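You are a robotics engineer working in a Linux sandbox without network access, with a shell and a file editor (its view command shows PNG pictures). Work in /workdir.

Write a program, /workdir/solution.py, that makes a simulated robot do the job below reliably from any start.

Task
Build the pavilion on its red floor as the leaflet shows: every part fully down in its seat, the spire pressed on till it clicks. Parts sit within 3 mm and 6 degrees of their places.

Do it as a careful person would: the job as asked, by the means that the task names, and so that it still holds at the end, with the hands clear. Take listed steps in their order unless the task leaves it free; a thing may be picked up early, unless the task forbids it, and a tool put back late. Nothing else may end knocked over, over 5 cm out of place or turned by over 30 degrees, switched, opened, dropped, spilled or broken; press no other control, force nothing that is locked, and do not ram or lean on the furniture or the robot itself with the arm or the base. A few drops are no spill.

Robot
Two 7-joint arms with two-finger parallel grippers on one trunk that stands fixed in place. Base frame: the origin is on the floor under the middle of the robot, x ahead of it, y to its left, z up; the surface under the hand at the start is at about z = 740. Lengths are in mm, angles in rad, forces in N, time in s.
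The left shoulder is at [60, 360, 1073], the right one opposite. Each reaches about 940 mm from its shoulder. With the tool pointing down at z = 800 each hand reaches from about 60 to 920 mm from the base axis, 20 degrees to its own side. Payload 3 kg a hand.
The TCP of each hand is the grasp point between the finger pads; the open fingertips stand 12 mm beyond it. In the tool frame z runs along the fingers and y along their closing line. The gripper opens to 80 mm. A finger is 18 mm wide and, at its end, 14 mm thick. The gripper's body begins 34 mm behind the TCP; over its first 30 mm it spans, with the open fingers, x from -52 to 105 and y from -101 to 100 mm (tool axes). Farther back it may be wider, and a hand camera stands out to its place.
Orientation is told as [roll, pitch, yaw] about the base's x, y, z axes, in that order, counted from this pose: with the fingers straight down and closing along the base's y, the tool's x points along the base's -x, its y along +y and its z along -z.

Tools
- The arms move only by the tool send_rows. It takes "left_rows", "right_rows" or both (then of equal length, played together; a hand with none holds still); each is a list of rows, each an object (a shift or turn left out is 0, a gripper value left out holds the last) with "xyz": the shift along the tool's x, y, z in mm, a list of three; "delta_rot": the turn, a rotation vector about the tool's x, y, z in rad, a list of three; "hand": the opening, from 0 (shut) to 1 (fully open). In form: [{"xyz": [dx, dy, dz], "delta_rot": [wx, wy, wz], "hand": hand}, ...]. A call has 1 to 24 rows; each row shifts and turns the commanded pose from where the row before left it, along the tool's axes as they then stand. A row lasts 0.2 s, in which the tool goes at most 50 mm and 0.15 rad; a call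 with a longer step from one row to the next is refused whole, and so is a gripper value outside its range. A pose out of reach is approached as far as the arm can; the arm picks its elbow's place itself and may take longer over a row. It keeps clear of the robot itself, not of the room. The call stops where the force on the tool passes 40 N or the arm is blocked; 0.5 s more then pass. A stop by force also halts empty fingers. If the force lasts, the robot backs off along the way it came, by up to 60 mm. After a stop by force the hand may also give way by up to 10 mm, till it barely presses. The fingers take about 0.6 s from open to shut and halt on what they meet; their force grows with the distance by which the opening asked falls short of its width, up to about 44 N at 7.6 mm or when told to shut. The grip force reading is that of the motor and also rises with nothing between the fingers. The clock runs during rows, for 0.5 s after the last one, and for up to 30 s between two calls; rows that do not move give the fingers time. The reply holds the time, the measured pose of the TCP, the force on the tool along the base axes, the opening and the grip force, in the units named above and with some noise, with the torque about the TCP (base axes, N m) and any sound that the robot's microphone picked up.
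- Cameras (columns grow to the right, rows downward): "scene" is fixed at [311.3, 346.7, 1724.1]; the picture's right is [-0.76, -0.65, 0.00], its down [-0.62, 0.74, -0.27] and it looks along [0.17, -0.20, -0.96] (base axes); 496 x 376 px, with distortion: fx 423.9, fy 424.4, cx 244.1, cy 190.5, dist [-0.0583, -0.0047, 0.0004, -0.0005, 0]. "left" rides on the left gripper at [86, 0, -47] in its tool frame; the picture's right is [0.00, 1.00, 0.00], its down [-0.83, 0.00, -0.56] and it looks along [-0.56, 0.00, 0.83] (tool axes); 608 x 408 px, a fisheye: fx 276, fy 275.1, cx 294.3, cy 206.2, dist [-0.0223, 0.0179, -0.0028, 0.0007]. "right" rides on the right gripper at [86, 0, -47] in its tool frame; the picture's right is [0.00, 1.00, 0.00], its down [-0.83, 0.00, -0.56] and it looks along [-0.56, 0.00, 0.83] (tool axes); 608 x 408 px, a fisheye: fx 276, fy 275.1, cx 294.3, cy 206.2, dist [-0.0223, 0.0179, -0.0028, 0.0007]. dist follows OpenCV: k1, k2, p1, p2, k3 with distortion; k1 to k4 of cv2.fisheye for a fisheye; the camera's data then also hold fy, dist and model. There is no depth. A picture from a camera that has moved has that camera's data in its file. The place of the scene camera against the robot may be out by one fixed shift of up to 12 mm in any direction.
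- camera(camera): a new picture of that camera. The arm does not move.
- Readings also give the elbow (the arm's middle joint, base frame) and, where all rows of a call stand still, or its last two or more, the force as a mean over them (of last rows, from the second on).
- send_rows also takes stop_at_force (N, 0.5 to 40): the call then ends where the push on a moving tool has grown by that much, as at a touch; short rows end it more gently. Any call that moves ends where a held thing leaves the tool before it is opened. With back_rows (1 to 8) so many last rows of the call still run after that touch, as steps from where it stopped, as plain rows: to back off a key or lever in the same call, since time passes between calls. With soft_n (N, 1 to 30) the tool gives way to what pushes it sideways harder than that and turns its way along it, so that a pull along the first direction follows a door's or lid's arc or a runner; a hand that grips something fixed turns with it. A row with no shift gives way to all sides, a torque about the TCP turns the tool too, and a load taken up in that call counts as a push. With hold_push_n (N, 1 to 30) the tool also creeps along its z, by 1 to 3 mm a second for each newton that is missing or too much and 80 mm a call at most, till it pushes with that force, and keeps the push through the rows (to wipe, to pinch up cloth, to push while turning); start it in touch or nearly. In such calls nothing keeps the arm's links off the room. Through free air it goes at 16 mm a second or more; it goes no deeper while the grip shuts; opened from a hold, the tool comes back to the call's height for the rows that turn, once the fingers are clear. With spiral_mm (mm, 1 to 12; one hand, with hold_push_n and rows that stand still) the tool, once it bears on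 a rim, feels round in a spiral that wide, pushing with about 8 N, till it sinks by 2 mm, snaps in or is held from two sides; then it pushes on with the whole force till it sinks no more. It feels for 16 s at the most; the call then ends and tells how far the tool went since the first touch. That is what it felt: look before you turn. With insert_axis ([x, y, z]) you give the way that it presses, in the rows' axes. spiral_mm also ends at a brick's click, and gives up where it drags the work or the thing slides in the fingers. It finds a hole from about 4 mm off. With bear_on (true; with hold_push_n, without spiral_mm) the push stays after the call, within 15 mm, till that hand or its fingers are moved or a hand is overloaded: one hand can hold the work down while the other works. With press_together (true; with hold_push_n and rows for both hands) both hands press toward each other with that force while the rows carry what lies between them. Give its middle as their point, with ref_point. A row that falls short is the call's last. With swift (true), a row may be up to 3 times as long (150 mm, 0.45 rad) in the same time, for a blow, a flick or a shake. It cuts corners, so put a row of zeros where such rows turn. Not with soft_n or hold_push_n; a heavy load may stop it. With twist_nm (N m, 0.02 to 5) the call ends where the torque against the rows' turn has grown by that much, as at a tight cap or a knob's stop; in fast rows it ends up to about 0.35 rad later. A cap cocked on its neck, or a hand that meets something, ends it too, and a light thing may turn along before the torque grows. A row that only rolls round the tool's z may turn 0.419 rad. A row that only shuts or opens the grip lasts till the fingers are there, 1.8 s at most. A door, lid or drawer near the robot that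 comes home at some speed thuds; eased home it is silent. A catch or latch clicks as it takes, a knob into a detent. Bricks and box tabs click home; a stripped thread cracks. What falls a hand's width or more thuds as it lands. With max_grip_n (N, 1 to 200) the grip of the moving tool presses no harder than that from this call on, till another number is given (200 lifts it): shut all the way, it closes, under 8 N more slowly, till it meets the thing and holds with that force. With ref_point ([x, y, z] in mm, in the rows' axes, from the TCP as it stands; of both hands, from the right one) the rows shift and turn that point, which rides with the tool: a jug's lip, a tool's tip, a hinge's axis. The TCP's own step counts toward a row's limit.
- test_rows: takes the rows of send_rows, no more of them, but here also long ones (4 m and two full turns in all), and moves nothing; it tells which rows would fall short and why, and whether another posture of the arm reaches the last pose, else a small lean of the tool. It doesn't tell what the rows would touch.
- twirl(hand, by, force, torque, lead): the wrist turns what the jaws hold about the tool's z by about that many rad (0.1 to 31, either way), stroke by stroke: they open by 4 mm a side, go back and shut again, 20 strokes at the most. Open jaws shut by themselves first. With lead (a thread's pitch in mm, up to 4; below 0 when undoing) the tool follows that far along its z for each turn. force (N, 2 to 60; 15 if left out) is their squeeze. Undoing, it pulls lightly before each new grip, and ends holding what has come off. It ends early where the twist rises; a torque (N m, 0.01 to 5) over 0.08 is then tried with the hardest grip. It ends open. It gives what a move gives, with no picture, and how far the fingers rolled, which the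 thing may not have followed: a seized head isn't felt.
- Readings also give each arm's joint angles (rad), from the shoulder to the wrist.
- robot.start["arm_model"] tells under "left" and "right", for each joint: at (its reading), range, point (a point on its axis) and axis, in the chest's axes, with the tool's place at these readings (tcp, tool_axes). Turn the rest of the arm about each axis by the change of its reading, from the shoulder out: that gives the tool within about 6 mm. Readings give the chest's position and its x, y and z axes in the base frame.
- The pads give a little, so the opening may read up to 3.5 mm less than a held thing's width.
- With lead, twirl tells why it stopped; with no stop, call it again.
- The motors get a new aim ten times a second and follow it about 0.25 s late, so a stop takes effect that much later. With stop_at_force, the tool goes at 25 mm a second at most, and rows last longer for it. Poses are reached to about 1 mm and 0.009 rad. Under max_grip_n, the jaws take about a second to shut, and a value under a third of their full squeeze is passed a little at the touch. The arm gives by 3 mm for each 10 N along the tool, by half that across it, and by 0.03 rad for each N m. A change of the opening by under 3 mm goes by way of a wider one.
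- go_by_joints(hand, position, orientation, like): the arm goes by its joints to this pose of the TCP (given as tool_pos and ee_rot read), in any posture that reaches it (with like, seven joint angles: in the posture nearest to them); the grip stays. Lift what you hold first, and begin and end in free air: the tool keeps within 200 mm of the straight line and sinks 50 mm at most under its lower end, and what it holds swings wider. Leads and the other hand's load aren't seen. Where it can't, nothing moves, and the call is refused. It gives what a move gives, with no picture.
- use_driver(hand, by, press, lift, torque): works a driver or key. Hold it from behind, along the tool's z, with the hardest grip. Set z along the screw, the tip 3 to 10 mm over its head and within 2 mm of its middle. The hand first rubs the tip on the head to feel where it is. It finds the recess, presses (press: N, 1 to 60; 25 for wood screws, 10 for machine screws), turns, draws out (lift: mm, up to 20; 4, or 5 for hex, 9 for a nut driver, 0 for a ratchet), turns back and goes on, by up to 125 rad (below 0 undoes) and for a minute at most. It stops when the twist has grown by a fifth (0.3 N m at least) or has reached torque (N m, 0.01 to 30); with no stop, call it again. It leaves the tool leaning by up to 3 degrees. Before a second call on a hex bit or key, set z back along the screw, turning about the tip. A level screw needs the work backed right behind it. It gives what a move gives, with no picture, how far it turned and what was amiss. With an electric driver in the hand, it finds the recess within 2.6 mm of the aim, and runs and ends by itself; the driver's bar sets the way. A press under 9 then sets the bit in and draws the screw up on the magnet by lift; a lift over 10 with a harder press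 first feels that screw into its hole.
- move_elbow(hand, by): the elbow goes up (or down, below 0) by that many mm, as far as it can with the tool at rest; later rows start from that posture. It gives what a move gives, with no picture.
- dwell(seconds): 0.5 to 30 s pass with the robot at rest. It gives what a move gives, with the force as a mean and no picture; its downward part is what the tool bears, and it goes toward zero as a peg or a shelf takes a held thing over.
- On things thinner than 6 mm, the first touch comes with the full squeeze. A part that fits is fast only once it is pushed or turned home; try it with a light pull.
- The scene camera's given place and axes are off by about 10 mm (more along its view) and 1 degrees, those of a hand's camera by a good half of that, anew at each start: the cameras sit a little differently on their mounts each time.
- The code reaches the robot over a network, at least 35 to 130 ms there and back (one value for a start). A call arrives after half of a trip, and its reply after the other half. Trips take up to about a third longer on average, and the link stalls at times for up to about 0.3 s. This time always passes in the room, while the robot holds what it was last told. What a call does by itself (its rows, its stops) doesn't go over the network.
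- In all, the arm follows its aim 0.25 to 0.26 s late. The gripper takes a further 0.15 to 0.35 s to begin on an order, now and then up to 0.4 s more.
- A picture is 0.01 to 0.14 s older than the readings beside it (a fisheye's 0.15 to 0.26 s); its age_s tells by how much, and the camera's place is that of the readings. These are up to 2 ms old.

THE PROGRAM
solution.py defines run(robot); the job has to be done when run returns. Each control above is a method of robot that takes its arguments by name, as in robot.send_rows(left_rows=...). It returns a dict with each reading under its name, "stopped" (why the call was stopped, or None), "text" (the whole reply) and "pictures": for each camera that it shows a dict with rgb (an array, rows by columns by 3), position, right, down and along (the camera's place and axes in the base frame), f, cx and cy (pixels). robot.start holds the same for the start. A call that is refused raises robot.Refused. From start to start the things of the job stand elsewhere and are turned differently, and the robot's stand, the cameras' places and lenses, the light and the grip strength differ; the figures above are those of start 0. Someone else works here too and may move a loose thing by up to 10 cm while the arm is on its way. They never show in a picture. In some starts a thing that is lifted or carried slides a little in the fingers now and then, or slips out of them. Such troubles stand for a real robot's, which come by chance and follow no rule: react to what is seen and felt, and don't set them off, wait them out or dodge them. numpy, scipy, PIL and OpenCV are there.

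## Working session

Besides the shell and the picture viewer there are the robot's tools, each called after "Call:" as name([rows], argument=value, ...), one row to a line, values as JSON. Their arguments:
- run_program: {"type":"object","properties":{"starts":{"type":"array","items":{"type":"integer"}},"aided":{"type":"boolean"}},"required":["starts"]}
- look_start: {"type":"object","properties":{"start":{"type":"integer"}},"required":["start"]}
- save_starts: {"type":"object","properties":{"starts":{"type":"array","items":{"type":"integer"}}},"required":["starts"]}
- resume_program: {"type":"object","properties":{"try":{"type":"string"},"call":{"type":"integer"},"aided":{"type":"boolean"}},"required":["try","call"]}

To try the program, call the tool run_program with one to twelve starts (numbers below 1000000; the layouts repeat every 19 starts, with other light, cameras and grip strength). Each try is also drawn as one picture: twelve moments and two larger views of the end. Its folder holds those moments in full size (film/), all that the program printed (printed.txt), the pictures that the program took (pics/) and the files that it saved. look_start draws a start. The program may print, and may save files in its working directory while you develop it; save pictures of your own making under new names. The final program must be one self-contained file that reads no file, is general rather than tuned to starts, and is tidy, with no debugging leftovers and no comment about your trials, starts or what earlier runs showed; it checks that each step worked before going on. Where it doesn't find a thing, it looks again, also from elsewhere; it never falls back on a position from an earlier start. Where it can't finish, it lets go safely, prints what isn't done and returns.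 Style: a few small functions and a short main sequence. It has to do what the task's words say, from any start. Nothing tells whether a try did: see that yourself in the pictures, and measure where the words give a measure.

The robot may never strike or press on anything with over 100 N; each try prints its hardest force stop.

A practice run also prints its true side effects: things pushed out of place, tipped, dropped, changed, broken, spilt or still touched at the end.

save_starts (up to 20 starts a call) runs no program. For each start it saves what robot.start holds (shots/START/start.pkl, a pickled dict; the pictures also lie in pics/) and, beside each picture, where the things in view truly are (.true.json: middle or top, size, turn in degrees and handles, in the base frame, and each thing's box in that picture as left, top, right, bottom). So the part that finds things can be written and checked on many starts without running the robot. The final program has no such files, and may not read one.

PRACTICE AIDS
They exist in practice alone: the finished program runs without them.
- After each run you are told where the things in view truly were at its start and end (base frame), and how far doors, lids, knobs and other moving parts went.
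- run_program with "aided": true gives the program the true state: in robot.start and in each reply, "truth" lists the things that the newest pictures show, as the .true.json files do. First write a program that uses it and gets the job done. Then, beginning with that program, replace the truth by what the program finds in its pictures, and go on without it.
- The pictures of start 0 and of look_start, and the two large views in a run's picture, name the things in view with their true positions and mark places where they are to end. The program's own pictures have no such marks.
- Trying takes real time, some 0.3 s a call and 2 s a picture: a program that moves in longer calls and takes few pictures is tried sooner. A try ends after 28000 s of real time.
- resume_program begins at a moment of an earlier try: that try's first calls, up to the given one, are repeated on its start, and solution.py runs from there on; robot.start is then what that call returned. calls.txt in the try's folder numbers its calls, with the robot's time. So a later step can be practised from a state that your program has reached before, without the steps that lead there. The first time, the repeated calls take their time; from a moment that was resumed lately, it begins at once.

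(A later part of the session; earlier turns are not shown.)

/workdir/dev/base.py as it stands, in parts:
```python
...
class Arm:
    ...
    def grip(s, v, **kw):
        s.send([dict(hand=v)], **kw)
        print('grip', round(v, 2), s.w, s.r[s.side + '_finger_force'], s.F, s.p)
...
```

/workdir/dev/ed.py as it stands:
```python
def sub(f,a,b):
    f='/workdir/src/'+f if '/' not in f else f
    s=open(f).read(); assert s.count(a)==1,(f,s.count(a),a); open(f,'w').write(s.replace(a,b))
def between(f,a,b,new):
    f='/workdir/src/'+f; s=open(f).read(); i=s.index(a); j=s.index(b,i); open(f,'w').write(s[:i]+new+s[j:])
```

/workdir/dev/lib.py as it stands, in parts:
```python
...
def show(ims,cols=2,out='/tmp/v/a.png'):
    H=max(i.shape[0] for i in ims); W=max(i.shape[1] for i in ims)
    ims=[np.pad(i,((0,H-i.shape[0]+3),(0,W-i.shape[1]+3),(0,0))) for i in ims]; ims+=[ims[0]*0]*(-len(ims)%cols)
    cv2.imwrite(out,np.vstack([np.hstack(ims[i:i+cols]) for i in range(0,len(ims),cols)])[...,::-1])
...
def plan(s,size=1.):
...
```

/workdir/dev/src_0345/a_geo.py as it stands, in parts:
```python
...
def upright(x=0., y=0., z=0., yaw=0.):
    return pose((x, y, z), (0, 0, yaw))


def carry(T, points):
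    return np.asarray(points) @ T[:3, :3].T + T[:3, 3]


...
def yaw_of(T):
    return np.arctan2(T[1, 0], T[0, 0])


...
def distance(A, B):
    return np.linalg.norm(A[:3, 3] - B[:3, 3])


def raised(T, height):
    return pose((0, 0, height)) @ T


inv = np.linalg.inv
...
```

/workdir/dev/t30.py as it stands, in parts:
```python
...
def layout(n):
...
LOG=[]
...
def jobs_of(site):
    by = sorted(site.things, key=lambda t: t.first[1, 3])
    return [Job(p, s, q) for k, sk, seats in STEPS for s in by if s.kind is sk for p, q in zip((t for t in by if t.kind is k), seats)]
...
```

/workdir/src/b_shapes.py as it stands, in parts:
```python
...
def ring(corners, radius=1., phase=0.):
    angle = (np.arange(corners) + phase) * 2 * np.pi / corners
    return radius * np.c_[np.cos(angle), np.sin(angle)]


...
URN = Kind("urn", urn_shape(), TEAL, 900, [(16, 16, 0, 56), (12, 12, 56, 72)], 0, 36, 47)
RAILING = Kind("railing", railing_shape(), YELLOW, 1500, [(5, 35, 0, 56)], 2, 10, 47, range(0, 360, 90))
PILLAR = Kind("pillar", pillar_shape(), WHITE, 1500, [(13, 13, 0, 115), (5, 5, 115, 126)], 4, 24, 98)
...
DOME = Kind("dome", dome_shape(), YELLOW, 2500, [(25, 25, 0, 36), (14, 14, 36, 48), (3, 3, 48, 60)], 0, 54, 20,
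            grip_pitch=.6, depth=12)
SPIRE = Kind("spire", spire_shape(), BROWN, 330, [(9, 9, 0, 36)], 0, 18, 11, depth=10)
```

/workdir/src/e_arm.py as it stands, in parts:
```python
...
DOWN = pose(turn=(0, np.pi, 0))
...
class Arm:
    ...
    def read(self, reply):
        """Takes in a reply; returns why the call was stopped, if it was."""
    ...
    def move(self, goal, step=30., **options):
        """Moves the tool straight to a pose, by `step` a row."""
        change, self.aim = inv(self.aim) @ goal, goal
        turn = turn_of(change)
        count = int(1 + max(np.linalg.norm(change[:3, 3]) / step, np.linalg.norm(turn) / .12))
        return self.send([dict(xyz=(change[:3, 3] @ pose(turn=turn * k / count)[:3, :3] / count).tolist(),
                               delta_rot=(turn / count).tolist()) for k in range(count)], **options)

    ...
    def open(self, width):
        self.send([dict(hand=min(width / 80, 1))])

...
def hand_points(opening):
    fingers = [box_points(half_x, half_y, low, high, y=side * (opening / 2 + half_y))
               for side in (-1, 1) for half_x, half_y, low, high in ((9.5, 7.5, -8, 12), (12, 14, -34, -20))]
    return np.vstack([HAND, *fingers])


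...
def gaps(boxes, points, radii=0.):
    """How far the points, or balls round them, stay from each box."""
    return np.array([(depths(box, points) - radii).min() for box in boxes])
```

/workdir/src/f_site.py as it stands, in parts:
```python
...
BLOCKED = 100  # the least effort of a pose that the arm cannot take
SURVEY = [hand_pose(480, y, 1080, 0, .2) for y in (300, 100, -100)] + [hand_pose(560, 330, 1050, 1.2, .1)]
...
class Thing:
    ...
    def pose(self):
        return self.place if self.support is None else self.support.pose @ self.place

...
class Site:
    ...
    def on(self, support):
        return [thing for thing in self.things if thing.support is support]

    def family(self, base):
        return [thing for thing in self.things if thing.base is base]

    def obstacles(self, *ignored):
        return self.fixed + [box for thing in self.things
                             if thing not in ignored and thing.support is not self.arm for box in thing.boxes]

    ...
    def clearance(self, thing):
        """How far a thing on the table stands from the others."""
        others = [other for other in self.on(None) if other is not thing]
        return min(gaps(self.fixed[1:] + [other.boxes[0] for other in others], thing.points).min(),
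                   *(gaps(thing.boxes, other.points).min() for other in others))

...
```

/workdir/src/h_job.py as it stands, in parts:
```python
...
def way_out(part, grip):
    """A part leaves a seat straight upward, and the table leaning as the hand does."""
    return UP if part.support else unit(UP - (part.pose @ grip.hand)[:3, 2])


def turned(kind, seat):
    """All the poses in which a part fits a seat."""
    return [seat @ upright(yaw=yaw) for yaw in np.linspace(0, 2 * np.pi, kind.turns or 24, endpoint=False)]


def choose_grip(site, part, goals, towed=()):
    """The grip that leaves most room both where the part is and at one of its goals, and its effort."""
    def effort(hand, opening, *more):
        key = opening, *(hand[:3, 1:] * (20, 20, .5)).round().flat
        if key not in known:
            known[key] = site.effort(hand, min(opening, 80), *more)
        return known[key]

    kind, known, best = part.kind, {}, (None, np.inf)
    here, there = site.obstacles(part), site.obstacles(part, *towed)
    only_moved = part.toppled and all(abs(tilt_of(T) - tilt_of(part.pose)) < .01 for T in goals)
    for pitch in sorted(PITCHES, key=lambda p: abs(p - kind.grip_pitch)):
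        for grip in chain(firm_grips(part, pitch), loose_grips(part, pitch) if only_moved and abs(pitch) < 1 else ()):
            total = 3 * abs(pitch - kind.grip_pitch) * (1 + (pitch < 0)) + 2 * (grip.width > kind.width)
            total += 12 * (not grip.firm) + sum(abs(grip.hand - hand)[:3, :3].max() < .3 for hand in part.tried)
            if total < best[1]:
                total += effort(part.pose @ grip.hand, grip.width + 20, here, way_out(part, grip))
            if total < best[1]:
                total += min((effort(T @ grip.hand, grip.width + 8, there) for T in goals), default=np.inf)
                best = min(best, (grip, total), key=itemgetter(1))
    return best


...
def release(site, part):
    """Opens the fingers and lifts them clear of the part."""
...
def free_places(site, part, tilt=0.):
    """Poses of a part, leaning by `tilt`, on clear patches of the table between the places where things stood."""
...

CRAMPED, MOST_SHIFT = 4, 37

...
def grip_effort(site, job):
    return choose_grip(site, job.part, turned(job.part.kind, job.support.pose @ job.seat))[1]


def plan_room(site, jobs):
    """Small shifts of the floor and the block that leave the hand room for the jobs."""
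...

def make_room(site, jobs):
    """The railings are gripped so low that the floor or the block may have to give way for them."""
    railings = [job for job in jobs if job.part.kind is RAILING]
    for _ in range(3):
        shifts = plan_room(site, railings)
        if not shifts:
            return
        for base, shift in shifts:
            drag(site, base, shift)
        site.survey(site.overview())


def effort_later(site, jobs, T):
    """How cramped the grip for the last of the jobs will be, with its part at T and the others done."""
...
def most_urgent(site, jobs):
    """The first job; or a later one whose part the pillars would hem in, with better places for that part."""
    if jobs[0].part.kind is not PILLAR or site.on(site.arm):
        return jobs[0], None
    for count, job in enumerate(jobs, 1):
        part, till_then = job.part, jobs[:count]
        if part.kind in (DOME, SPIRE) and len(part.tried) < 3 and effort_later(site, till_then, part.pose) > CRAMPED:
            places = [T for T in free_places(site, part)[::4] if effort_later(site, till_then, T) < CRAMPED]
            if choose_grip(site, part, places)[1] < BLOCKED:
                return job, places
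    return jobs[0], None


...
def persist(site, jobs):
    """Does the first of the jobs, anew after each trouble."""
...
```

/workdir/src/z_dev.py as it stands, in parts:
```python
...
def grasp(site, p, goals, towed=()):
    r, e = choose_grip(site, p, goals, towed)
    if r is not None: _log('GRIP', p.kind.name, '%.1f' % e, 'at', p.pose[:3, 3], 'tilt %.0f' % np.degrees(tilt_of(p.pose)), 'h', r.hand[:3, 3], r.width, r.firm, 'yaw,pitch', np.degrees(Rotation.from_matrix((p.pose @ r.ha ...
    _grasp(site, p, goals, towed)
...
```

```bash
cd /workdir; pkill -f t30.py; cat src/a_geo.py src/b_shapes.py src/e_arm.py; cat dev/lib.py; cat dev/ed.py
```

```text
"""Builds the wedding table pavilion with the left arm, guided by its hand camera.

Lengths are in mm, angles in rad, forces in N. A pose is a 4x4 matrix.
"""
import re
import time
from collections import namedtuple
from dataclasses import dataclass
from functools import cache
from itertools import chain, product
from operator import itemgetter

import cv2
import numpy as np
from scipy.ndimage import gaussian_filter1d
from scipy.optimize import least_squares
from scipy.spatial import cKDTree
from scipy.spatial.transform import Rotation

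# ---------------------------------------------------------------- poses


def pose(shift=(0, 0, 0), turn=(0, 0, 0)):
    T = np.eye(4)
    T[:3, :3], T[:3, 3] = Rotation.from_rotvec(turn).as_matrix(), shift
    return T


def upright(x=0., y=0., z=0., yaw=0.):
    return pose((x, y, z), (0, 0, yaw))


def carry(T, points):
    return np.asarray(points) @ T[:3, :3].T + T[:3, 3]


def unit(v):
    return v / (np.linalg.norm(v, axis=-1, keepdims=True) + 1e-12)


def turn_of(T):
    return Rotation.from_matrix(T[:3, :3]).as_rotvec()


def yaw_of(T):
    return np.arctan2(T[1, 0], T[0, 0])


def tilt_of(T):
    return np.arccos(np.clip(T[2, 2], -1, 1))


def distance(A, B):
    return np.linalg.norm(A[:3, 3] - B[:3, 3])


def raised(T, height):
    return pose((0, 0, height)) @ T


inv = np.linalg.inv
UP = np.array([0, 0, 1])
Box = namedtuple("Box", "pose half round", defaults=[False])  # a round one is a cylinder

# ---------------------------------------------------------------- shapes

RED, YELLOW, TEAL, WHITE, BROWN, WOOD, GOLD = range(7)


def ring(corners, radius=1., phase=0.):
    angle = (np.arange(corners) + phase) * 2 * np.pi / corners
    return radius * np.c_[np.cos(angle), np.sin(angle)]


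def rectangle(half_x, half_y):
    return np.array([[1, 1], [-1, 1], [-1, -1], [1, -1]]) * [half_x, half_y]


def octagon(half_width):
    return ring(8, half_width / np.cos(np.pi / 8), .5)


class Shape:
    """Points on a thing's edges, and the convex solids that hide what lies behind it."""

    def __init__(self, spacing=2.5):
        self.spacing, self.solids = spacing, []
        self.edges = np.zeros((0, 14))  # point, stretch, both face normals, sharpness, colour

    def edge(self, start, end, face_a, face_b, sharp, colour):
        count = max(1, round(np.linalg.norm(end - start) / self.spacing))
        points = start + np.outer((np.arange(count) + .5) / count, end - start)
        rest = np.r_[(end - start) / count, face_a, face_b, sharp, colour]
        self.edges = np.vstack([self.edges, np.c_[points, np.tile(rest, (count, 1))]])

    def rim(self, outline, colour, at):
        """The edge of a flat face in the xy plane of `at`; the face lies left of the outline."""
        points = carry(at, np.c_[outline, np.zeros(len(outline))])
        for start, end in zip(points, np.roll(points, -1, 0)):
            self.edge(start, end, at[:3, 2], unit(np.cross(end - start, at[:3, 2])), 2, colour)
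        return self

    def body(self, outline, profile, colour=None, at=np.eye(4), creases=()):
        """An outline swept along z by (scale, height) pairs; with no colour it only hides."""
        rings = [carry(at, np.c_[outline * s, np.full(len(outline), z)]) for s, z in profile]
        up = np.tile(at[:3, 2], (len(outline), 1))
        faces = [-up]
        for low, high in zip(rings, rings[1:]):
            sides = unit(np.cross(np.roll(low, -1, 0) - low, high - low))
            normals = np.vstack([sides, up[0], -up[0]])
            self.solids.append((normals, (normals * np.vstack([low, high[0], low[0]])).sum(1)))
            faces.append(sides)
        faces.append(up)
        if colour is not None:
            for k, i in product(range(len(rings)), range(len(outline))):
                self.edge(rings[k][i - 1], rings[k][i], faces[k + 1][i - 1], faces[k][i - 1],
                          k in creases, colour)
                if k:
                    self.edge(rings[k - 1][i], rings[k][i], faces[k][i - 1], faces[k][i], 0, colour)
        return self

    def box(self, half_x, half_y, low, high, colour=None, **more):
        return self.body(rectangle(half_x, half_y), [(1, low), (1, high)], colour, **more)

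    def border(self, radius, height, away, colour):
        """A ring round the z axis at which a colour ends, upward (away is 1) or downward (-1)."""
        points = np.c_[ring(24, radius), np.full(24, height)]
        for start, end in zip(points, np.roll(points, -1, 0)):
            facing = unit(unit((start + end) * [1, 1, 0]) + (0, 0, .5))
            self.edge(start, end, facing, (0, 0, away), 2, colour)
        return self

    def lathe(self, profile, colour, **more):
        return self.body(ring(20), profile, colour, **more)

    def add(self, other, at):
        edges = other.edges.copy()
        edges[:, :12] = (edges[:, :12].reshape(-1, 3) @ at[:3, :3].T).reshape(-1, 12)
        edges[:, :3] += at[:3, 3]
        self.edges = np.vstack([self.edges, edges])
        for normals, offsets in other.solids:
            normals = normals @ at[:3, :3].T
            self.solids.append((normals, offsets + normals @ at[:3, 3]))
        return self

    def hides(self, points, eye, margin):
        """Which of the points the shape, grown by margin, hides from the eye (own frame)."""
        hidden = np.zeros(len(points), bool)
        for normals, offsets in self.solids:
            slope = (eye - points) @ normals.T + 1e-9
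            crossing = (offsets + margin - points @ normals.T) / slope
            enter = np.where(slope < 0, crossing, 0).max(1)
            hidden |= enter < np.where(slope > 0, crossing, 1).min(1)
        return hidden


FLOOR_TOP, PITCH = 28., 52.
CORNERS = rectangle(PITCH, PITCH)


def floor_shape():
    shape = Shape(3).box(80, 80, 0, 13).box(70, 70, 13, FLOOR_TOP)
    top = upright(z=FLOOR_TOP)
    shape.rim(rectangle(80, 80), RED, upright(z=13)).rim(rectangle(70.2, 70.2), RED, top)
    holes = [ring(12, 16)] + [rectangle(8.4, 8.4) + c for c in CORNERS]
    for hole in holes + [rectangle(5.4, 20.4) + (x, 0) for x in (-PITCH, PITCH)]:
        shape.rim(hole[::-1], RED, top)
    return shape


def roof_shape():
    arc = np.linspace(-1.3, 1.3, 7)
    side = np.vstack([np.c_[64.3 + 10.5 * np.cos(arc), 22.5 * k + 10.5 * np.sin(arc)] for k in np.arange(-2.5, 3)])
    outline = np.vstack([side @ upright(yaw=-k * np.pi / 2)[:2, :2] for k in range(4)])
    shape = Shape(3).box(72, 72, 0, 12).rim(outline, RED, upright(z=12))
    for corner in CORNERS:
        shape.rim(octagon(6.25)[::-1] + corner, RED, upright(z=12))
    shape.body(octagon(26), [(1, 12), (1, 34.2)], WHITE, creases=(0, 1))
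    return shape.lathe([(5.6, 34.2), (5.6, 41.5), (2.7, 46)], None)


def railing_shape():
    shape = Shape().box(4.5, 19.5, 0, 17).box(4.87, 34.85, 17, 56, YELLOW, creases=(1,))
    arch = np.vstack([[(-4.7, 25), (4.7, 25)], ring(12, 4.7)[:7] + (0, 39.3)])
    for face, y in product((0, np.pi), (-24, -8, 8, 24)):
        shape.rim(arch[::-1], YELLOW, upright(yaw=face) @ pose((4.8, y, 0), np.ones(3) * 2 * np.pi / 3 ** 1.5))
    return shape


def pillar_shape():
    shape = Shape(2).box(7.4, 7.4, 1.7, 17, WHITE).box(12, 12, 17, 27, WHITE, creases=(1,))
    shape.lathe([(10.3, 27), (10.3, 31.8), (8.8, 34.8), (9.45, 56), (8.8, 76), (8.05, 99), (11, 107.1),
                 (11.5, 111.2), (11.5, 115.7)], WHITE, creases=(8,))
    shape.border(11.6, 111.3, -1, GOLD).border(11.6, 113.3, 1, GOLD)
    return shape.lathe([(5.6, 115.7), (5.6, 122.6), (2.7, 126.7)], WHITE)


def urn_shape():
    profile = [(13.4, 0), (14.75, 1.5), (15, 18.5), (8.5, 24), (13.7, 32), (17.8, 40), (18.2, 46), (17.6, 52),
               (15.8, 53.6)]
    return Shape().lathe(profile, TEAL).lathe([(15.7, 53.6), (14.5, 66), (5, 72)], None).border(16, 53.6, 1, TEAL)


def dome_shape():
    profile = [(22.6, 0), (24.3, 4), (26.2, 9), (27.4, 15), (27.3, 21), (26.1, 27), (22.9, 33), (18.5, 39),
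               (12.7, 44), (7.9, 50.6)]
    return Shape().lathe(profile, YELLOW, creases=(9,)).lathe([(3, 50.6), (3, 57.5), (1.8, 60)], WHITE)


def spire_shape():
    profile = [(8.2, .5), (8.8, 3.5), (8.65, 9.5), (8.25, 12.5), (7.4, 15.5), (6.1, 18.5), (4.5, 22.5), (3.1, 28.5),
               (1.1, 36.5)]
    return Shape(1.5).lathe(profile, BROWN)


def finger_shape(opening):
    shape = Shape().box(15, 103, -150, -36).box(33, 103, -150, -44)
    for side in (-1, 1):
        shape.box(10, 7.5, -9, 12.5, at=pose((0, side * (opening / 2 + 7), 0)))
        shape.box(12, 10, -24, 0, at=pose((0, side * (opening / 2 + 8), -6), (side * .5, 0, 0)))
        shape.box(13, 10, -45, -22, at=pose((0, side * (opening / 2 + 18), 0)))
    return shape


def block_shape():
    return Shape(5).box(65, 135, 0, 22, WOOD)


@dataclass(eq=False)
class Kind:
    name: str
    shape: Shape
    colour: int
    area: float  # of its colour, seen from above
    boxes: list  # half x, half y, bottom, top: the room that it takes
    turns: int  # equal positions in a full turn, 0 if it is round
    width: float = 0  # that has to pass between the fingers
    grip_height: float = 0
    grip_yaws: tuple = range(0, 360, 15)
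    grip_pitch: float = 0  # at which it is held best
    depth: float = 15  # how far it sinks into its seat

    @property
    def height(self):
        return self.boxes[-1][3]

    @property
    def size(self):
        return max(self.height, 2 * self.boxes[0][1])


FLOOR = Kind("floor", floor_shape(), RED, 23000, [(80, 80, 0, 13), (70, 70, 13, 28)], 2)
BLOCK = Kind("block", block_shape(), WOOD, 28000, [(65, 135, 0, 22)], 1)
URN = Kind("urn", urn_shape(), TEAL, 900, [(16, 16, 0, 56), (12, 12, 56, 72)], 0, 36, 47)
RAILING = Kind("railing", railing_shape(), YELLOW, 1500, [(5, 35, 0, 56)], 2, 10, 47, range(0, 360, 90))
PILLAR = Kind("pillar", pillar_shape(), WHITE, 1500, [(13, 13, 0, 115), (5, 5, 115, 126)], 4, 24, 98)
ROOF = Kind("roof", roof_shape(), RED, 17000, [(77, 77, 0, 12), (26, 26, 12, 46)], 4, 52, 29,
            range(0, 360, 45), depth=11)
DOME = Kind("dome", dome_shape(), YELLOW, 2500, [(25, 25, 0, 36), (14, 14, 36, 48), (3, 3, 48, 60)], 0, 54, 20,
            grip_pitch=.6, depth=12)
SPIRE = Kind("spire", spire_shape(), BROWN, 330, [(9, 9, 0, 36)], 0, 18, 11, depth=10)


# ---------------------------------------------------------------- the arm

DOWN = pose(turn=(0, np.pi, 0))
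LEVERS = np.array([650, 650, 400, 550, 250, 300, 110])  # how far the hand goes as each joint turns


def hand_pose(x, y, z, yaw=0., pitch=0.):
    """The tool pointing down; a positive pitch lifts the camera's side of the hand."""
    return upright(x, y, z, yaw) @ pose(turn=(0, pitch, 0)) @ DOWN


class Arm:
    """One arm. `pose` is where its tool is; `aim` is where it was sent, round which it lands with some scatter."""

    def __init__(self, robot, side):
        self.robot, self.side, self.mount, self.tint = robot, side, np.eye(4), np.ones(3)
        model, chest = robot.start["arm_model"][side], np.array(robot.start["chest position"])
        self.rest, self.limits = np.array(model["at"]), np.array(model["range"]).T + [[.08], [-.08]]
        self.limits[0, [3, 5]] = .62, .25  # keeps the elbow and the wrist bent
        self.pivots, self.axes = model["point"] + chest, unit(np.array(model["axis"]))
        self.rest_pose = pose(model["tcp"] + chest, Rotation.from_matrix(model["tool_axes"]).inv().as_rotvec())
        self.clicked, self.closed_at, self.way_out = False, 0., UP
        self.read(robot.start)
        self.aim, self.looks = self.pose, 0

    def read(self, reply):
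        """Takes in a reply; returns why the call was stopped, if it was."""
        place, angles, self.opening, self.joints, self.force = (
            np.array(reply[f"{self.side}_{name}"], float)
            for name in ("tool_pos", "ee_rot", "gripper_width", "joint angles", "contact_force"))
        self.pose = pose(place, Rotation.from_euler("xyz", angles).as_rotvec()) @ DOWN
        self.clicked |= bool(re.search("heard:.*(snap|click)", reply["text"]))
        if reply["stopped"]:
            self.aim, self.looks = self.pose, 0
        return reply["stopped"]

    def forward(self, joints):
        """The tool's pose, and each joint's place and axis."""
        R, shift, pivots, axes = np.eye(3), np.zeros(3), [], []
        turns = Rotation.from_rotvec(self.axes * (joints - self.rest)[:, None]).as_matrix()
        for turn, pivot, axis in zip(turns, self.pivots, self.axes):
            pivots.append(R @ pivot + shift)
            axes.append(R @ axis)
            R, shift = R @ turn, R @ (pivot - turn @ pivot) + shift
        return np.vstack([np.c_[R, shift], [0, 0, 0, 1]]) @ self.rest_pose, np.array(pivots), np.array(axes)

    def solve(self, goal):
        """Joint angles for a tool pose with the elbow straight up, or None."""
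        bearing = np.arctan2(*(goal[:3, 3] - self.pivots[0])[1::-1])
        roll = np.arctan2(-goal[0, 1], goal[1, 1]) - bearing
        joints = np.array([-bearing, .3, 0, 1.9, 0, 1, (roll + .8 + np.pi) % (2 * np.pi) - .8 - np.pi])
        for _ in range(15):
            tool, pivots, axes = self.forward(joints)
            miss = np.r_[goal[:3, 3] - tool[:3, 3], 300 * turn_of(goal @ inv(tool))]
            if np.linalg.norm(miss) < .3:
                return joints
            slopes = np.c_[np.cross(axes, tool[:3, 3] - pivots), 300 * axes] * (np.arange(7) != 2)[:, None]
            step = np.linalg.solve(slopes @ slopes.T + 50 * np.eye(7), slopes @ miss)
            joints = np.clip(joints + step / max(1, 2 * abs(step).max()), *self.limits)
        return None

    def send(self, rows, **options):
        for first in range(0, len(rows), 24):
            stopped = self.read(self.robot.send_rows(**{f"{self.side}_rows": rows[first:first + 24]}, **options))
            if stopped:
                return stopped
        return None

    def move(self, goal, step=30., **options):
        """Moves the tool straight to a pose, by `step` a row."""
        change, self.aim = inv(self.aim) @ goal, goal
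        turn = turn_of(change)
        count = int(1 + max(np.linalg.norm(change[:3, 3]) / step, np.linalg.norm(turn) / .12))
        return self.send([dict(xyz=(change[:3, 3] @ pose(turn=turn * k / count)[:3, :3] / count).tolist(),
                               delta_rot=(turn / count).tolist()) for k in range(count)], **options)

    def swing(self, goal, joints, splits=3):
        """Moves to a pose by the joints; where that is refused, in shorter stretches."""
        angles = Rotation.from_matrix((goal @ DOWN)[:3, :3]).as_euler("xyz")
        try:
            reply = self.robot.go_by_joints(hand=self.side, position=goal[:3, 3].tolist(),
                                            orientation=angles.tolist(), like=joints.tolist())
        except self.robot.Refused:
            if not splits:
                return self.move(goal, stop_at_force=10)
            half = (self.joints + joints) / 2
            return self.swing(self.forward(half)[0], half, splits - 1) or self.swing(goal, joints, splits - 1)
        self.aim, self.looks = goal, 2
        return self.read(reply)

    def back_off(self, length, step, **options):
        self.move(pose(length * self.way_out) @ self.aim, step, **options)

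    def open(self, width):
        self.send([dict(hand=min(width / 80, 1))])

    def close(self, force):
        self.send([dict(hand=0)], max_grip_n=force)
        self.send([{}] * 2)
        self.closed_at = self.opening

    def look(self):
        time.sleep(.4)  # pictures lag behind the readings
        view = View(self.robot.camera(camera=self.side)["pictures"][self.side], self.opening, self.mount, self.tint)
        self.pose, self.looks = view.tool, self.looks + 1
        self.aim = pose((self.aim[:3, 3] - self.pose[:3, 3]) * (1 - 1 / min(self.looks, 4))) @ self.pose
        return view


def box_points(half_x, half_y, low, high, x=0., y=0., spacing=11):
    """Points over a box's surface."""
    bounds = np.array([(x - half_x, x + half_x), (y - half_y, y + half_y), (low, high)], float)
    grid = np.array(list(product(*(np.linspace(a, b, int((b - a) / spacing) + 2) for a, b in bounds))))
    return grid[(grid[:, :, None] == bounds).any((1, 2))]


def cylinder_points(radius, *sizes):
    points = box_points(radius, *sizes)
    points[:, :2] *= radius / np.linalg.norm(points[:, :2], axis=1, keepdims=True).clip(radius)
    return points


HAND = np.vstack([box_points(22, 101, -45, -34), box_points(32, 103, -110, -48, spacing=13),
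                  box_points(12, 22, -80, -34, -41), box_points(30, 20, -80, -34, 77),
                  box_points(46, 46, -250, -115, spacing=20)])


@cache
def hand_points(opening):
    fingers = [box_points(half_x, half_y, low, high, y=side * (opening / 2 + half_y))
               for side in (-1, 1) for half_x, half_y, low, high in ((9.5, 7.5, -8, 12), (12, 14, -34, -20))]
    return np.vstack([HAND, *fingers])


def depths(box, points):
    """How far each point lies outside a box; below 0 it lies inside."""
    local = abs((points - box.pose[:3, 3]) @ box.pose[:3, :3])
    if box.round:
        local[:, 0], local[:, 1] = np.hypot(local[:, 0], local[:, 1]), 0
    outside = local - box.half
    return np.linalg.norm(outside.clip(0), axis=1) + outside.max(1).clip(max=0)


def gaps(boxes, points, radii=0.):
    """How far the points, or balls round them, stay from each box."""
    return np.array([(depths(box, points) - radii).min() for box in boxes])


import glob, pickle, time, sys, os
exec(''.join(open(f).read() for f in sorted(glob.glob('/workdir/src/[a-y]*_*.py'))))
sys.path.insert(0,'/workdir/dev')
from mont import mont
np.set_printoptions(precision=2, suppress=True, linewidth=190)
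def load(f): return pickle.load(open(f,'rb'))
def calpose(c): return pose(c[:3], np.radians(c[3:]))
CAL0 = calpose([3.905,3.785,14.582,0.071,0.589,0.084]); CAL0R = calpose([0.395,-2.135,10.495,0.27,0.709,-0.379])
def view(f, mount=np.eye(4), tint=(1,1,1)):
    p=load(f); v=View(p,p['w'],mount,tint); v.pic=p; return v
def six(T): return np.r_[T[:3,3], np.degrees(turn_of(T))]
def draw(v, items, s=3, crop=True, size=None, hiders=()):
    im=v.pic['rgb'] if hasattr(v,'pic') else (v.rgb.clip(0,1)*255).astype(np.uint8)
    P=[v.project(carry(T,outline(v,sh,T,hiders)[0])) for sh,T in items]
    A=np.vstack(P)
    H,W=im.shape[:2]
    if crop and len(A): lo=np.maximum(A.min(0)-15,0).astype(int); hi=np.minimum(A.max(0)+15,[W,H]).astype(int)
    else: lo=np.zeros(2,int); hi=np.array([W,H])
    if size: s=size/(hi-lo).max()
    im=cv2.resize(im[lo[1]:hi[1],lo[0]:hi[0]],None,fx=s,fy=s,interpolation=cv2.INTER_CUBIC)
    for k,p in enumerate(P):
        for u in (p-lo+.5)*s-.5: cv2.circle(im,tuple(np.round(u).astype(int)),1,[(0,255,0),(0,255,255),(255,0,255),(60,60,255)][k%4],-1)
    return np.ascontiguousarray(im[::-1,::-1])
KINDS={k.name:k for k in (FLOOR,BLOCK,URN,RAILING,PILLAR,ROOF,DOME,SPIRE)}
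def rv(run,n):
    d=glob.glob('/workdir/runs/%03d_start*'%run)[0] if isinstance(run,int) else glob.glob('/workdir/runs/'+run+'*')[0]
    p=load(d+'/v%03d.pkl'%n); p['rgb']=cv2.imdecode(p['rgb'],1)
    v=View(p,p['w'],p['mount'],p['tint']); v.pic=p; v.things=[(KINDS[a],T,h) for a,T,h in p['things']]; return v
def hid(v,i): return [(k.shape,T) for j,(k,T,h) in enumerate(v.things) if j!=i]
def show(ims,cols=2,out='/tmp/v/a.png'):
    H=max(i.shape[0] for i in ims); W=max(i.shape[1] for i in ims)
    ims=[np.pad(i,((0,H-i.shape[0]+3),(0,W-i.shape[1]+3),(0,0))) for i in ims]; ims+=[ims[0]*0]*(-len(ims)%cols)
    cv2.imwrite(out,np.vstack([np.hstack(ims[i:i+cols]) for i in range(0,len(ims),cols)])[...,::-1])
def overlay(v,idx,poses=None,size=700,focus=None,pad=15):
    im=v.pic['rgb']; poses=poses or {}
    P=[v.project(carry(poses.get(i,v.things[i][1]),outline(v,v.things[i][0].shape,poses.get(i,v.things[i][1]),hid(v,i))[0])) for i in idx]
    A=np.vstack(P if focus is None else [P[focus]]); H,W=im.shape[:2]
    if len(A)==0: A=np.array([[0,0],[W,H]])
    lo=np.maximum(A.min(0)-pad,0).astype(int); hi=np.minimum(A.max(0)+pad,[W,H]).astype(int); s=size/(hi-lo).max()
    im=cv2.resize(im[lo[1]:hi[1],lo[0]:hi[0]],None,fx=s,fy=s,interpolation=cv2.INTER_CUBIC)
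    for k,p in enumerate(P):
        for u in (p-lo+.5)*s-.5: cv2.circle(im,tuple(np.round(u).astype(int)),1,[(0,255,0),(0,255,255),(255,0,255),(60,60,255)][k%4],-1)
    return np.ascontiguousarray(im[::-1,::-1])
class FakeRobot: pass
def world(k):
    W=load(f'/workdir/data/world{k}.pkl'); r=FakeRobot(); r.start=load(f'/workdir/shots/{k}/start.pkl'); s=Site(r)
    s.table,s.fixed=W['table'],[Box(*b) for b in W['fixed']]
    for t in s.things[:6]: t.place=W[t.kind.name]
    return s
def plan(s,size=1.):
    im=np.full((int(520*size),int(800*size),3),255,np.uint8)
    def px(p): return (int((680-p[1])*size*.8),int((1000-p[0])*size*.8))
    def poly(P,c,t=1): cv2.polylines(im,[cv2.convexHull(np.array([px(p) for p in P]))],True,c,t)
    for T,h,_ in s.fixed[1:]:
        P=carry(T,np.array(list(product(*[(-a,a) for a in h])))); poly(P,(150,150,150))
    for t in s.things:
        for T,h,_ in t.boxes[:1]: poly(carry(T,np.array(list(product(*[(-a,a) for a in h])))),dict(floor=(220,0,0),roof=(220,0,220),dome=(200,200,0),railing=(200,200,0),urn=(0,160,160),spire=(120,60,0)).get(t.kind.name,(0,0,0)),2)
    return im,poly
def resid(v,i,T,size=480,pad=25):
    k=v.things[i][0]; pts,nrm,col,sz=outline(v,k.shape,T,hid(v,i)); px=v.project(carry(T,pts)); off,st=nearest_edges(v,px,nrm,col,4)
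    im=v.pic['rgb']; H,W=im.shape[:2]; lo=np.maximum(px.min(0)-pad,0).astype(int); hi=np.minimum(px.max(0)+pad,[W,H]).astype(int); s=size/(hi-lo).max()
    im=cv2.resize(im[lo[1]:hi[1],lo[0]:hi[0]],None,fx=s,fy=s,interpolation=cv2.INTER_CUBIC); im=(255*(im/255.)**.7).astype(np.uint8)
    for p,n,o,w in zip(px,nrm,off,st):
        a=tuple(np.round((p-lo+.5)*s-.5).astype(int)); b=tuple(np.round((p+n*o-lo+.5)*s-.5).astype(int))
        if w>.25: cv2.line(im,a,b,(255,0,255),1)
        cv2.circle(im,a,1,(0,255,0) if w>.25 else (0,0,255),-1)
    return np.ascontiguousarray(im[::-1,::-1])
def site_of(v):
    st=v.pic['state']; r=FakeRobot(); r.start=st['start']; s=Site(r); s.table,s.fixed,s.arm.mount,s.arm.tint=st['table'],[Box(*b) for b in st['fixed']],st['mount'],st['tint']
    for t,(name,place,sup) in zip(s.things,st['things']): t.place,t.support=place,s.arm if sup=='arm' else None if sup is None else s.things[sup]
    for t,x in zip(s.things,st['seen']): t.first=x[1]
    s.arm.pose=v.tool; return s
def sub(f,a,b):
    f='/workdir/src/'+f if '/' not in f else f
    s=open(f).read(); assert s.count(a)==1,(f,s.count(a),a); open(f,'w').write(s.replace(a,b))
def between(f,a,b,new):
    f='/workdir/src/'+f; s=open(f).read(); i=s.index(a); j=s.index(b,i); open(f,'w').write(s[:i]+new+s[j:])
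```

```bash
cd /workdir; cat > dev/t31.py <<'EOF'
import sys
_n=__name__; __name__='x'; exec(open('/workdir/dev/t30.py').read())
n=int(sys.argv[1])
S,X0,Y0=layout(n); S.arm.move(SURVEY[0]); J=jobs_of(S)
persist(S,J[0:])
print(LOG)
print('fixed'); 
for b in S.fixed: print(b.pose[:3,3], b.half)
for t in S.things[:6]: print(t.kind.name, t.pose[:3,3], np.degrees(yaw_of(t.pose)), S.clearance(t) if t.support is None else '')
for base in (S.floor,S.block):
    for part in S.on(base):
        if part.kind in (URN,RAILING): 
            g,e=_cg(S,part,[part.pose],S.family(base)); print(base.kind.name,part.kind.name,part.pose[:3,3],e, g and g.width)
for j in J[1:3]: print(grip_effort(S,j))
t0=time.time(); print(plan_room(S,J[1:3]), time.time()-t0)
EOF
(python dev/t31.py 13 > /tmp/a13.txt 2>&1 &  python dev/t31.py 23 > /tmp/a23.txt 2>&1; wait); cat /tmp/a13.txt /tmp/a23.txt | cut -c1-300
```

```text
['ur0']
fixed
[  0.    50.   236.04] (2000, 2000, 500)
[ 670.   1150.    739.04] (500, 2000, 2000)
[1001.07 -504.    845.74] (40, 230, 165)
[1007.07  309.    845.74] (40, 230, 165)
floor [590.58 330.14 739.04] 40.965008776956665 21.67565613371167
block [623.11 526.25 739.04] -103.37227007325627 21.67565613371167
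urn [590.58 330.14 752.04] -4.034991223043359 
roof [639.46 102.64 739.04] 174.52925108551992 31.70762309863356
dome [818.04 176.09 739.04] 0.0 58.53189991155897
spire [597.44 -79.32 739.04] 0.0 99.14427037555417
floor urn [590.58 330.14 752.04] 0.038911298671019556 36
block railing [548.74 580.94 747.04] 194.49520105286777 70
block railing [532.08 510.89 747.04] 0.11213186058499774 10
0.8603243787417005
194.67329279912065
[] 23.543460845947266
['ur1']
fixed
[100.    50.   236.06] (2000, 2000, 500)
[ 626.   1099.    739.06] (500, 2000, 2000)
[ 948.07 -486.    845.77] (40, 230, 165)
[938.42 274.01 845.77] (40, 230, 165)
floor [587.96 258.82 739.06] -107.35951160145373 68.37080085493753
block [633.6  469.74 739.06] -108.24763434566614 25.254898706955714
urn [587.96 258.82 752.06] -2.359511601453725 
roof [627.49  -3.1  739.06] -10.548118559060974 56.08361405898302
dome [755.1  179.09 739.06] 0.0 48.632566131545474
spire [772.47  -0.03 739.06] 0.0 56.08361405898302
floor urn [587.96 258.82 752.06] 0.03891782298670226 36
block railing [564.15 530.55 747.06] 194.7485796542568 70
block railing [541.6  462.17 747.06] 0.11769122876436142 10
1.0736361547863036
194.64515338936286
[] 26.6774685382843
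```

```bash
cd /workdir; cp -r src dev/src_0535; cat > /tmp/e.py <<'EOF'
exec(open('/workdir/dev/ed.py').read())
sub('h_job.py','''            total = 3 * abs(pitch - kind.grip_pitch) * (1 + (pitch < 0)) + 2 * (grip.width > kind.width)
            total += 12 * (not grip.firm) + sum(abs(grip.hand - hand)[:3, :3].max() < .3 for hand in part.tried)
            if total < best[1]:
                total += effort(part.pose @ grip.hand, grip.width + 20, here, way_out(part, grip))
''','''            wide = grip.width > kind.width
            total = 3 * abs(pitch - kind.grip_pitch) * (1 + (pitch < 0)) + 2 * wide + 12 * (not grip.firm)
            total += sum(abs(grip.hand - hand)[:3, :3].max() < .3 for hand in part.tried)
            if total < best[1]:
                total += (1 + 4 * wide) * effort(part.pose @ grip.hand, grip.width + 20, here, way_out(part, grip))
''')
between('h_job.py','CRAMPED, MOST_SHIFT = 4, 37','def make_room','''CRAMPED, MOST_SHIFT, MOST_TURN = 4, 37, .35


def motion(base, shift):
    """The motion that shifts the floor or the block along x and y, and turns it about its middle."""
    x, y = base.pose[:2, 3]
    return upright(x + shift[0], y + shift[1], 0, shift[2]) @ upright(-x, -y)


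def handle(site, base, move=np.eye(4)):
    """The low part in the floor or the block that is best to drag it by, if one can be gripped."""
    efforts = {part: choose_grip(site, part, [move @ part.pose], site.family(base))[1]
               for part in site.on(base) if part.kind in (URN, RAILING)}
    return min((part for part in efforts if efforts[part] < BLOCKED), key=efforts.get, default=None)


def grip_effort(site, job):
    return choose_grip(site, job.part, turned(job.part.kind, job.support.pose @ job.seat))[1]


def plan_room(site, jobs):
    """Small motions of the floor and the block that leave the hand room for the jobs."""
    def moves(shifts):
        return [(base, motion(base, shift)) for base, shift in zip(bases, shifts) if shift.any()]

    def strain(shifts):
        moved, total = moves(shifts), np.inf
        for base, move in moved:
            base.place = move @ base.place
        if all(distance(base.pose, base.first) < MOST_SHIFT and abs(yaw_of(inv(base.first) @ base.pose)) < MOST_TURN
               for base, _ in moved):
            total = np.linalg.norm(shifts * (1, 1, 100), axis=1).sum() / 25
            total += sum(1 + np.exp(1 - site.clearance(base) / 3) for base, _ in moved)
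            total += sum(grip_effort(site, job) for job in jobs)
        for base, move in moved:
            base.place = inv(move) @ base.place
        return total

    bases = [base for base in (site.floor, site.block) if handle(site, base)]
    steps = [np.outer(which, (*step, 0)) for which in product((0, 1), repeat=len(bases)) if any(which)
             for length in (10, 28) for step in ring(8, length)]
    steps += [np.outer([base is site.block for base in bases], (0, 0, turn)) for turn in (-.1, .1) if bases]
    shifts = np.zeros((len(bases), 3))
    least = strain(shifts)
    while steps and least > CRAMPED:
        ranked = sorted(((s, strain(s)) for s in shifts + steps), key=itemgetter(1))
        best = next(((s, total) for s, total in ranked
                     if total < least and all(handle(site, *move) for move in moves(s))), None)
        if best is None:
            break
        shifts, least = best
    return moves(shifts)


def drag(site, base, move):
    """Slides the floor or the block over the table by a part that stands in it."""
    arm, part = site.arm, handle(site, base, move)
    if part:
        grasp(site, part, [move @ part.pose], site.family(base))
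        held, part.tried = inv(arm.pose) @ base.pose, ()
        arm.move(move @ arm.aim, 3, stop_at_force=15)
        base.place = upright(*(arm.pose @ held)[:2, 3], base.pose[2, 3], yaw_of(arm.pose @ held))
        release(site, part)


''')
sub('h_job.py','''        shifts = plan_room(site, railings)
        if not shifts:
            return
        for base, shift in shifts:
            drag(site, base, shift)
''','''        moves = plan_room(site, railings)
        if not moves:
            return
        for base, move in moves:
            drag(site, base, move)
''')
sub('h_job.py','''    """The first job; or a later one whose part the pillars would hem in, with better places for that part."""
    if jobs[0].part.kind is not PILLAR or site.on(site.arm):''','''    """The first job; or a later one whose part the pavilion would hem in, with better places for that part."""
    if jobs[0].part.kind in (DOME, SPIRE) or site.on(site.arm):''')
EOF
python /tmp/e.py; cat src/z_dev.py; (python dev/t30.py 13 8 > /tmp/a13.txt 2>&1 &  python dev/t30.py 23 21 > /tmp/a23.txt 2>&1; wait); cat /tmp/a13.txt /tmp/a23.txt | cut -c1-300
```

```text
# ================================================================ dev logging
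import pickle
np.set_printoptions(precision=1, suppress=True, linewidth=200)
_S = dict(n=0, t=0, site=None)
def _six(T): return '[%.1f %.1f %.1f|%.1f %.1f %.1f]' % (*T[:3, 3], *np.degrees(turn_of(T)))
_L, _Q = [], []
def _log(*a): _L.append(' '.join(map(str, ('%4.0f' % _S['t'], *a))))
def _done():
    pickle.dump(_Q, open('q.pkl', 'wb'))
    open('log.txt', 'w').write('\n'.join(_L) + '\n'); print('END', _S['t'], _S['calls'])
def _wrap(owner, name, after):
    old = owner[name] if isinstance(owner, dict) else getattr(owner, name)
    def new(*a, **k):
        r = old(*a, **k); after(r, *a, **k); return r
    if isinstance(owner, dict): owner[name] = new
    else: setattr(owner, name, new)
def _read(r, arm, reply):
    _S['t'] = reply['time_s']
    extra = [l for l in reply['text'].split('\n') if l and not l.startswith(('left', 'right', 'chest', 'time_s', 'stops so', 'stopped', 'hardest press'))]
    if extra or r: _log('  REPLY', re.sub(r'.*?: ', '', str(r))[:34], extra, 'F', arm.force, 'w', arm.opening)
_wrap(Arm, 'read', _read)
_vinit = View.__init__
def _vnew(self, picture, opening, mount=np.eye(4), tint=(1, 1, 1)):
    _vinit(self, picture, opening, mount, tint); _S['n'] += 1; self.n = _S['n']
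    ok, png = cv2.imencode('.png', picture['rgb'])
    s = _S['site']
    state = dict(call=_S['calls'], table=s.table, fixed=[tuple(b) for b in s.fixed], mount=s.arm.mount, tint=s.arm.tint, start=_S['start'],
                 seen=[(t.width, t.first, t.home) for t in s.things], things=[(t.kind.name, t.place, 'arm' if t.support is s.arm else t.support and s.things.index(t.support)) for t in s.things])
    pickle.dump(dict(picture, rgb=png, w=float(opening), mount=mount, tint=tint, state=state, things=[(t.kind.name, t.pose, t.support is s.arm) for t in s.things]), open('v%03d.pkl' % self.n, 'wb'))
View.__init__ = _vnew
_wrap(Site, '__init__', lambda r, s, robot: _S.update(site=s))
_wrap(globals(), 'locate', lambda r, *a, **k: _S.update(last=r))
_spot = Site.spot
def _spot2(self, view, thing, *a, **k):
    T0 = thing.pose; r = _spot(self, view, thing, *a, **k); T, fit = _S['last']
    held = thing.support is self.arm
    F = self.arm.pose if held else pose(T0[:3, 3])
    d = np.r_[F[:3, :3].T @ (T[:3, 3] - T0[:3, 3]), np.degrees(F[:3, :3].T @ turn_of(T @ inv(T0)))]
    _log('  v%d' % view.n, 'held' if held else 'spot', thing.kind.name, '%.2f' % fit, 'd', d, '' if held else T[:3, 3])
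    return r
Site.spot = _spot2
_wrap(Site, 'find', lambda r, s, v, t: _log('find', t.kind.name, r, _six(t.pose)))
_wrap(globals(), 'fit_mount', lambda r, v, s: _log('mount', len(v), '%.2f' % r[1], _six(r[0]), _six(v[0].mount)))
_grasp = grasp
def grasp(site, p, goals, towed=()):
    r, e = choose_grip(site, p, goals, towed)
    if r is not None: _log('GRIP', p.kind.name, '%.1f' % e, 'at', p.pose[:3, 3], 'tilt %.0f' % np.degrees(tilt_of(p.pose)), 'h', r.hand[:3, 3], r.width, r.firm, 'yaw,pitch', np.degrees(Rotation.from_matrix((p.pose @ r.hand @ DOWN)[:3, :3]).as_euler('xyz'))[::-1])
    _grasp(site, p, goals, towed)
_wrap(globals(), 'seek', lambda r, s, p, *a: _log('SEEK', p.kind.name, p.pose[:3, 3], 'tilt %.0f' % np.degrees(tilt_of(p.pose))))
_wrap(globals(), 'colour_spots', lambda r, *a: _log('  spots', [x.round().tolist() for x in r]))
for _n in ('standing_fits', 'toppled_fits'): _wrap(globals(), _n, lambda r, s, v, p, spot, _n=_n: _log('  ', _n, [x.n for x in v], *[('%.2f' % f, _six(T)) for T, f in sorted(r, key=FIT)[-1:]]))
_wrap(globals(), 'set_down', lambda r, s, p, *a: _log('SET DOWN', p.pose[:3, 3]))
_wrap(globals(), 'plan_room', lambda r, s, j: _log('ROOM', [(b.kind.name, x) for b, x in r]))
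_wrap(globals(), 'misfit', lambda r, p, g: p.support is _S['site'].arm and _log('  misfit %.2f %.1f %.3f' % r, (p.pose[:2, 3] - g[:2, 3]) @ _S['site'].arm.pose[:2, :2]))
_wrap(Arm, 'close', lambda r, a, f: _log('  closed', a.opening, a.force))
_wrap(Arm, 'swing', lambda r, a, g, *x: _log('  swing', g[:3, 3], 'err %.1f' % distance(a.pose, g)))
_wrap(Trouble, '__init__', lambda r, s, *a: _log('TROUBLE', *a))
_check = check_hold
def check_hold(site, view, part):
    P = part.place; _check(site, view, part); r = part.place
    _log('  v%d held' % view.n, part.kind.name, *(('SLID', r[:3, 3] - P[:3, 3], np.degrees(turn_of(r @ inv(P)))) if r is not P else ()))
def _moved(r, arm, goal, step=30, **k):
    if k.get('stop_at_force') == 12: _log('  PROBE', 'F', arm.force, (arm.pose[:3, 3] - goal[:3, 3]) @ arm.pose[:3, :3])
_wrap(Arm, 'move', _moved)


class _Proxy:
    def __init__(s, robot):
        s._r, s.start, s.Refused = robot, robot.start, robot.Refused
    def __getattr__(s, name):
        def call(**k):
            try: r = getattr(s._r, name)(**k)
            except s.Refused as e:
                _log('  REFUSED', name, e, np.round(k.get('like', 0), 2).tolist(), np.round(_S['site'].arm.joints, 2).tolist()); raise
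            _S['calls'] += 1
            if 'left_elbow' in r and name != 'camera':
                q = np.array(r['left_joint angles']); _Q.append((r['time_s'], name, q, r['left_elbow'], k.get('like')))
            return r
        return call
_run, _S['calls'] = run, 0
def run(robot):
    _S['start'] = {k: v for k, v in robot.start.items() if k != 'pictures'}
    try: _run(_Proxy(robot))
    finally: _done()
def _jobs(site):
    by = sorted(site.things, key=lambda t: t.first[1, 3])
    return [Job(p, s, q) for k, sk, seats in STEPS for s in by if s.kind is sk for p, q in zip((t for t in by if t.kind is k), seats)]
def _restore(robot, state):
    robot = _Proxy(robot); robot.start = _S['start'] = state['start']; _S['calls'] = state['call']
    s = Site(robot); s.table, s.fixed, s.arm.mount, s.arm.tint = state['table'], [Box(*b) for b in state['fixed']], state['mount'], state['tint']
    for t, (name, place, support) in zip(s.things, state['things']):
        t.place, t.support = place, s.arm if support == 'arm' else None if support is None else s.things[support]
    for t, (width, first, home) in zip(s.things, state['seen']): t.width, t.first, t.home = width or 0, first, home if isinstance(home, np.ndarray) else t.pose
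    s.arm.send([{}]); s.arm.aim = s.arm.pose; s.arm.closed_at = s.arm.opening
    return s
13 ok 150 100 ur0 Dur0 Dra0 ra1 ra1 pi0 pi0 pi0 pi0 ro0 do1 sp1 149s
8 FAIL 50 0 ur1 ra1 ra1 pi0 pi0 pi0 pi0 ro0 do102 <the hand has no room for the dome> do102 <the hand has no room for the dome> do102 <the hand has no room for the dome> 218s
23 ok 100 50 ur1 Dur0 Dra0 ra1 ra1 pi0 pi0 pi0 pi0 ro0 do1 sp2 211s
21 ok 150 0 ur0 Dur0 Dra0 ra0 ra3W ra1 pi0 pi0 pi0 pi0 ro0 do1 sp1 211s
```

```bash
cd /workdir; cat > dev/t32.py <<'EOF'
import sys
_n=__name__; __name__='x'; exec(open('/workdir/dev/t30.py').read())
n=int(sys.argv[1])
S,X0,Y0=layout(n); S.arm.move(SURVEY[0]); J=jobs_of(S)
for t in S.things[:6]: print(t.kind.name, t.pose[:3,3], np.degrees(yaw_of(t.pose)), S.clearance(t) if t.support is None else '')
dome=S.things[4]
for d in range(9):
    g,e=_cg(S,dome,[raised(dome.pose,200)])
    H=dome.pose@g.hand
    print(d,J[d].part.kind.name,e,np.degrees(Rotation.from_matrix((H @ DOWN)[:3, :3]).as_euler('xyz'))[::-1], gaps(S.obstacles(dome),carry(H,hand_points(74))).round(0))
    J[d].part.place,J[d].part.support=J[d].seat,J[d].support
show([plan(S)[0]],1)
EOF
python dev/t32.py 8
```

```text
floor [572.   141.76 738.97] -22.36252567579242 24.116807356229316
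block [606.34 387.38 738.97] -85.97788511793907 41.916781961805654
urn [454.94 227.61 738.97] 0.0 44.95350288748429
roof [526.2  -64.14 738.97] -7.572436501421902 35.37634773725861
dome [630.86 256.86 738.97] 0.0 24.116807356229316
spire [710.29 176.06 738.97] 0.0 26.108471245470504
0 urn 115.84716179900327 [-60.    34.38  -0.  ] [ 10. 224. 418.  90.   3.  -0.  32.  77.  79. 146. 179.  22. 117.  63.  85.  94.  13.  25. 112. 127.  40.  63.]
1 railing 116.5651342409904 [-45.    34.38   0.  ] [ 10. 221. 418.  94.  -0.   4.  23.   4.   8. 141. 182.  24. 115.  64.  91. 100.  19.  31.  89. 107.  17.  42.]
2 railing 116.56513424099899 [-45.    34.38   0.  ] [ 10. 221. 418.  94.  -0.   4.  23.   4.   8. 141. 182.  24. 115.  21.  91. 100.  19.  31.  89. 107.  17.  42.]
3 pillar 116.56513424100436 [-45.    34.38   0.  ] [ 10. 221. 418.  94.  -0.   4.  23.   4.   8. 141. 182.  24.   2.  21.  91. 100.  19.  31.  89. 107.  17.  42.]
4 pillar 103.35764775848062 [15.   34.38  0.  ] [ 10. 169. 473. 100.   4.   9.  10.  70.  71. 172. 228.   8.  23.  58.  50.  60.   2.  35.  39.  57.   6.  25.]
5 pillar 0.8496731960564389 [45.   34.38  0.  ] [ 10. 132. 491.  94.  17.  27.   8.  60.  53. 213. 249.  21.  62.  59.  18.  39.  31.  41.  35.  38.  11.  28.]
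6 pillar 0.7707861613880983 [45.   34.38  0.  ] [ 10. 132. 491.  94.  17.  27.   8.  60.  53. 213. 249.  21.  62.  59. 106. 118.  31.  41.  35.  38.  11.  28.]
7 roof 0.7663008667991302 [45.   34.38  0.  ] [ 10. 132. 491.  94.  17.  27.   8.  60.  53. 213. 249.  21.  62.  59. 106. 118.  31.  41. 104. 116.  11.  28.]
8 dome 101.22830613588553 [45.   45.84  0.  ] [  8. 110. 495.  79.  16.  25.   1.  79.  73.   4.  53.  20.  60.  78. 124. 135.  30.  42. 118. 128.  28.  39.]
```

```bash
cd /workdir; cat > dev/t33.py <<'EOF'
import sys
_n=__name__; __name__='x'; exec(open('/workdir/dev/t30.py').read())
n=int(sys.argv[1])
S,X0,Y0=layout(n); S.arm.move(SURVEY[0]); J=jobs_of(S)
dome=S.things[4]
for d in range(7):
    J[d].part.place,J[d].part.support=J[d].seat,J[d].support
P=free_places(S,dome); print(len(P), [T[:3,3] for T in P[::12]])
print([effort_later(S,J[7:9],T) for T in P[::4]])
others=S.obstacles(dome)[1:]
patches = {tuple((a.first + b.first)[:2, 3] / 2) for a, b in product(S.things[:6], repeat=2)}
print(sorted([(round(gaps(others, np.array([(*xy, S.table)])).min()),np.round(xy).tolist()) for xy in patches]))
show([plan(S)[0]],1)
EOF
python dev/t33.py 8
```

```text
48 [array([454.94, 227.61, 738.97]), array([630.86, 256.86, 738.97]), array([658.32, 281.72, 738.97]), array([589.17, 264.57, 738.97])]
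[np.float64(0.9974665011127837), np.float64(0.9976735302331283), np.float64(0.9889847816289481), np.float64(101.6794549253866), np.float64(101.67945492538541), np.float64(101.67945492538774), np.float64(131.74533852837973), np.float64(131.745338528382), np.float64(131.7451314992605), np.float64(110.04087697760932), np.float64(110.04087697760981), np.float64(110.04087697760782)]
[(0, [513.0, 185.0]), (0, [526.0, -64.0]), (0, [566.0, 162.0]), (0, [572.0, 142.0]), (0, [579.0, 96.0]), (0, [583.0, 202.0]), (0, [601.0, 199.0]), (0, [606.0, 387.0]), (0, [618.0, 56.0]), (0, [641.0, 159.0]), (0, [710.0, 176.0]), (1, [619.0, 322.0]), (2, [543.0, 242.0]), (7, [491.0, 82.0]), (9, [531.0, 307.0]), (24, [549.0, 39.0]), (27, [671.0, 216.0]), (40, [589.0, 265.0]), (44, [658.0, 282.0]), (49, [631.0, 257.0]), (61, [455.0, 228.0])]
```

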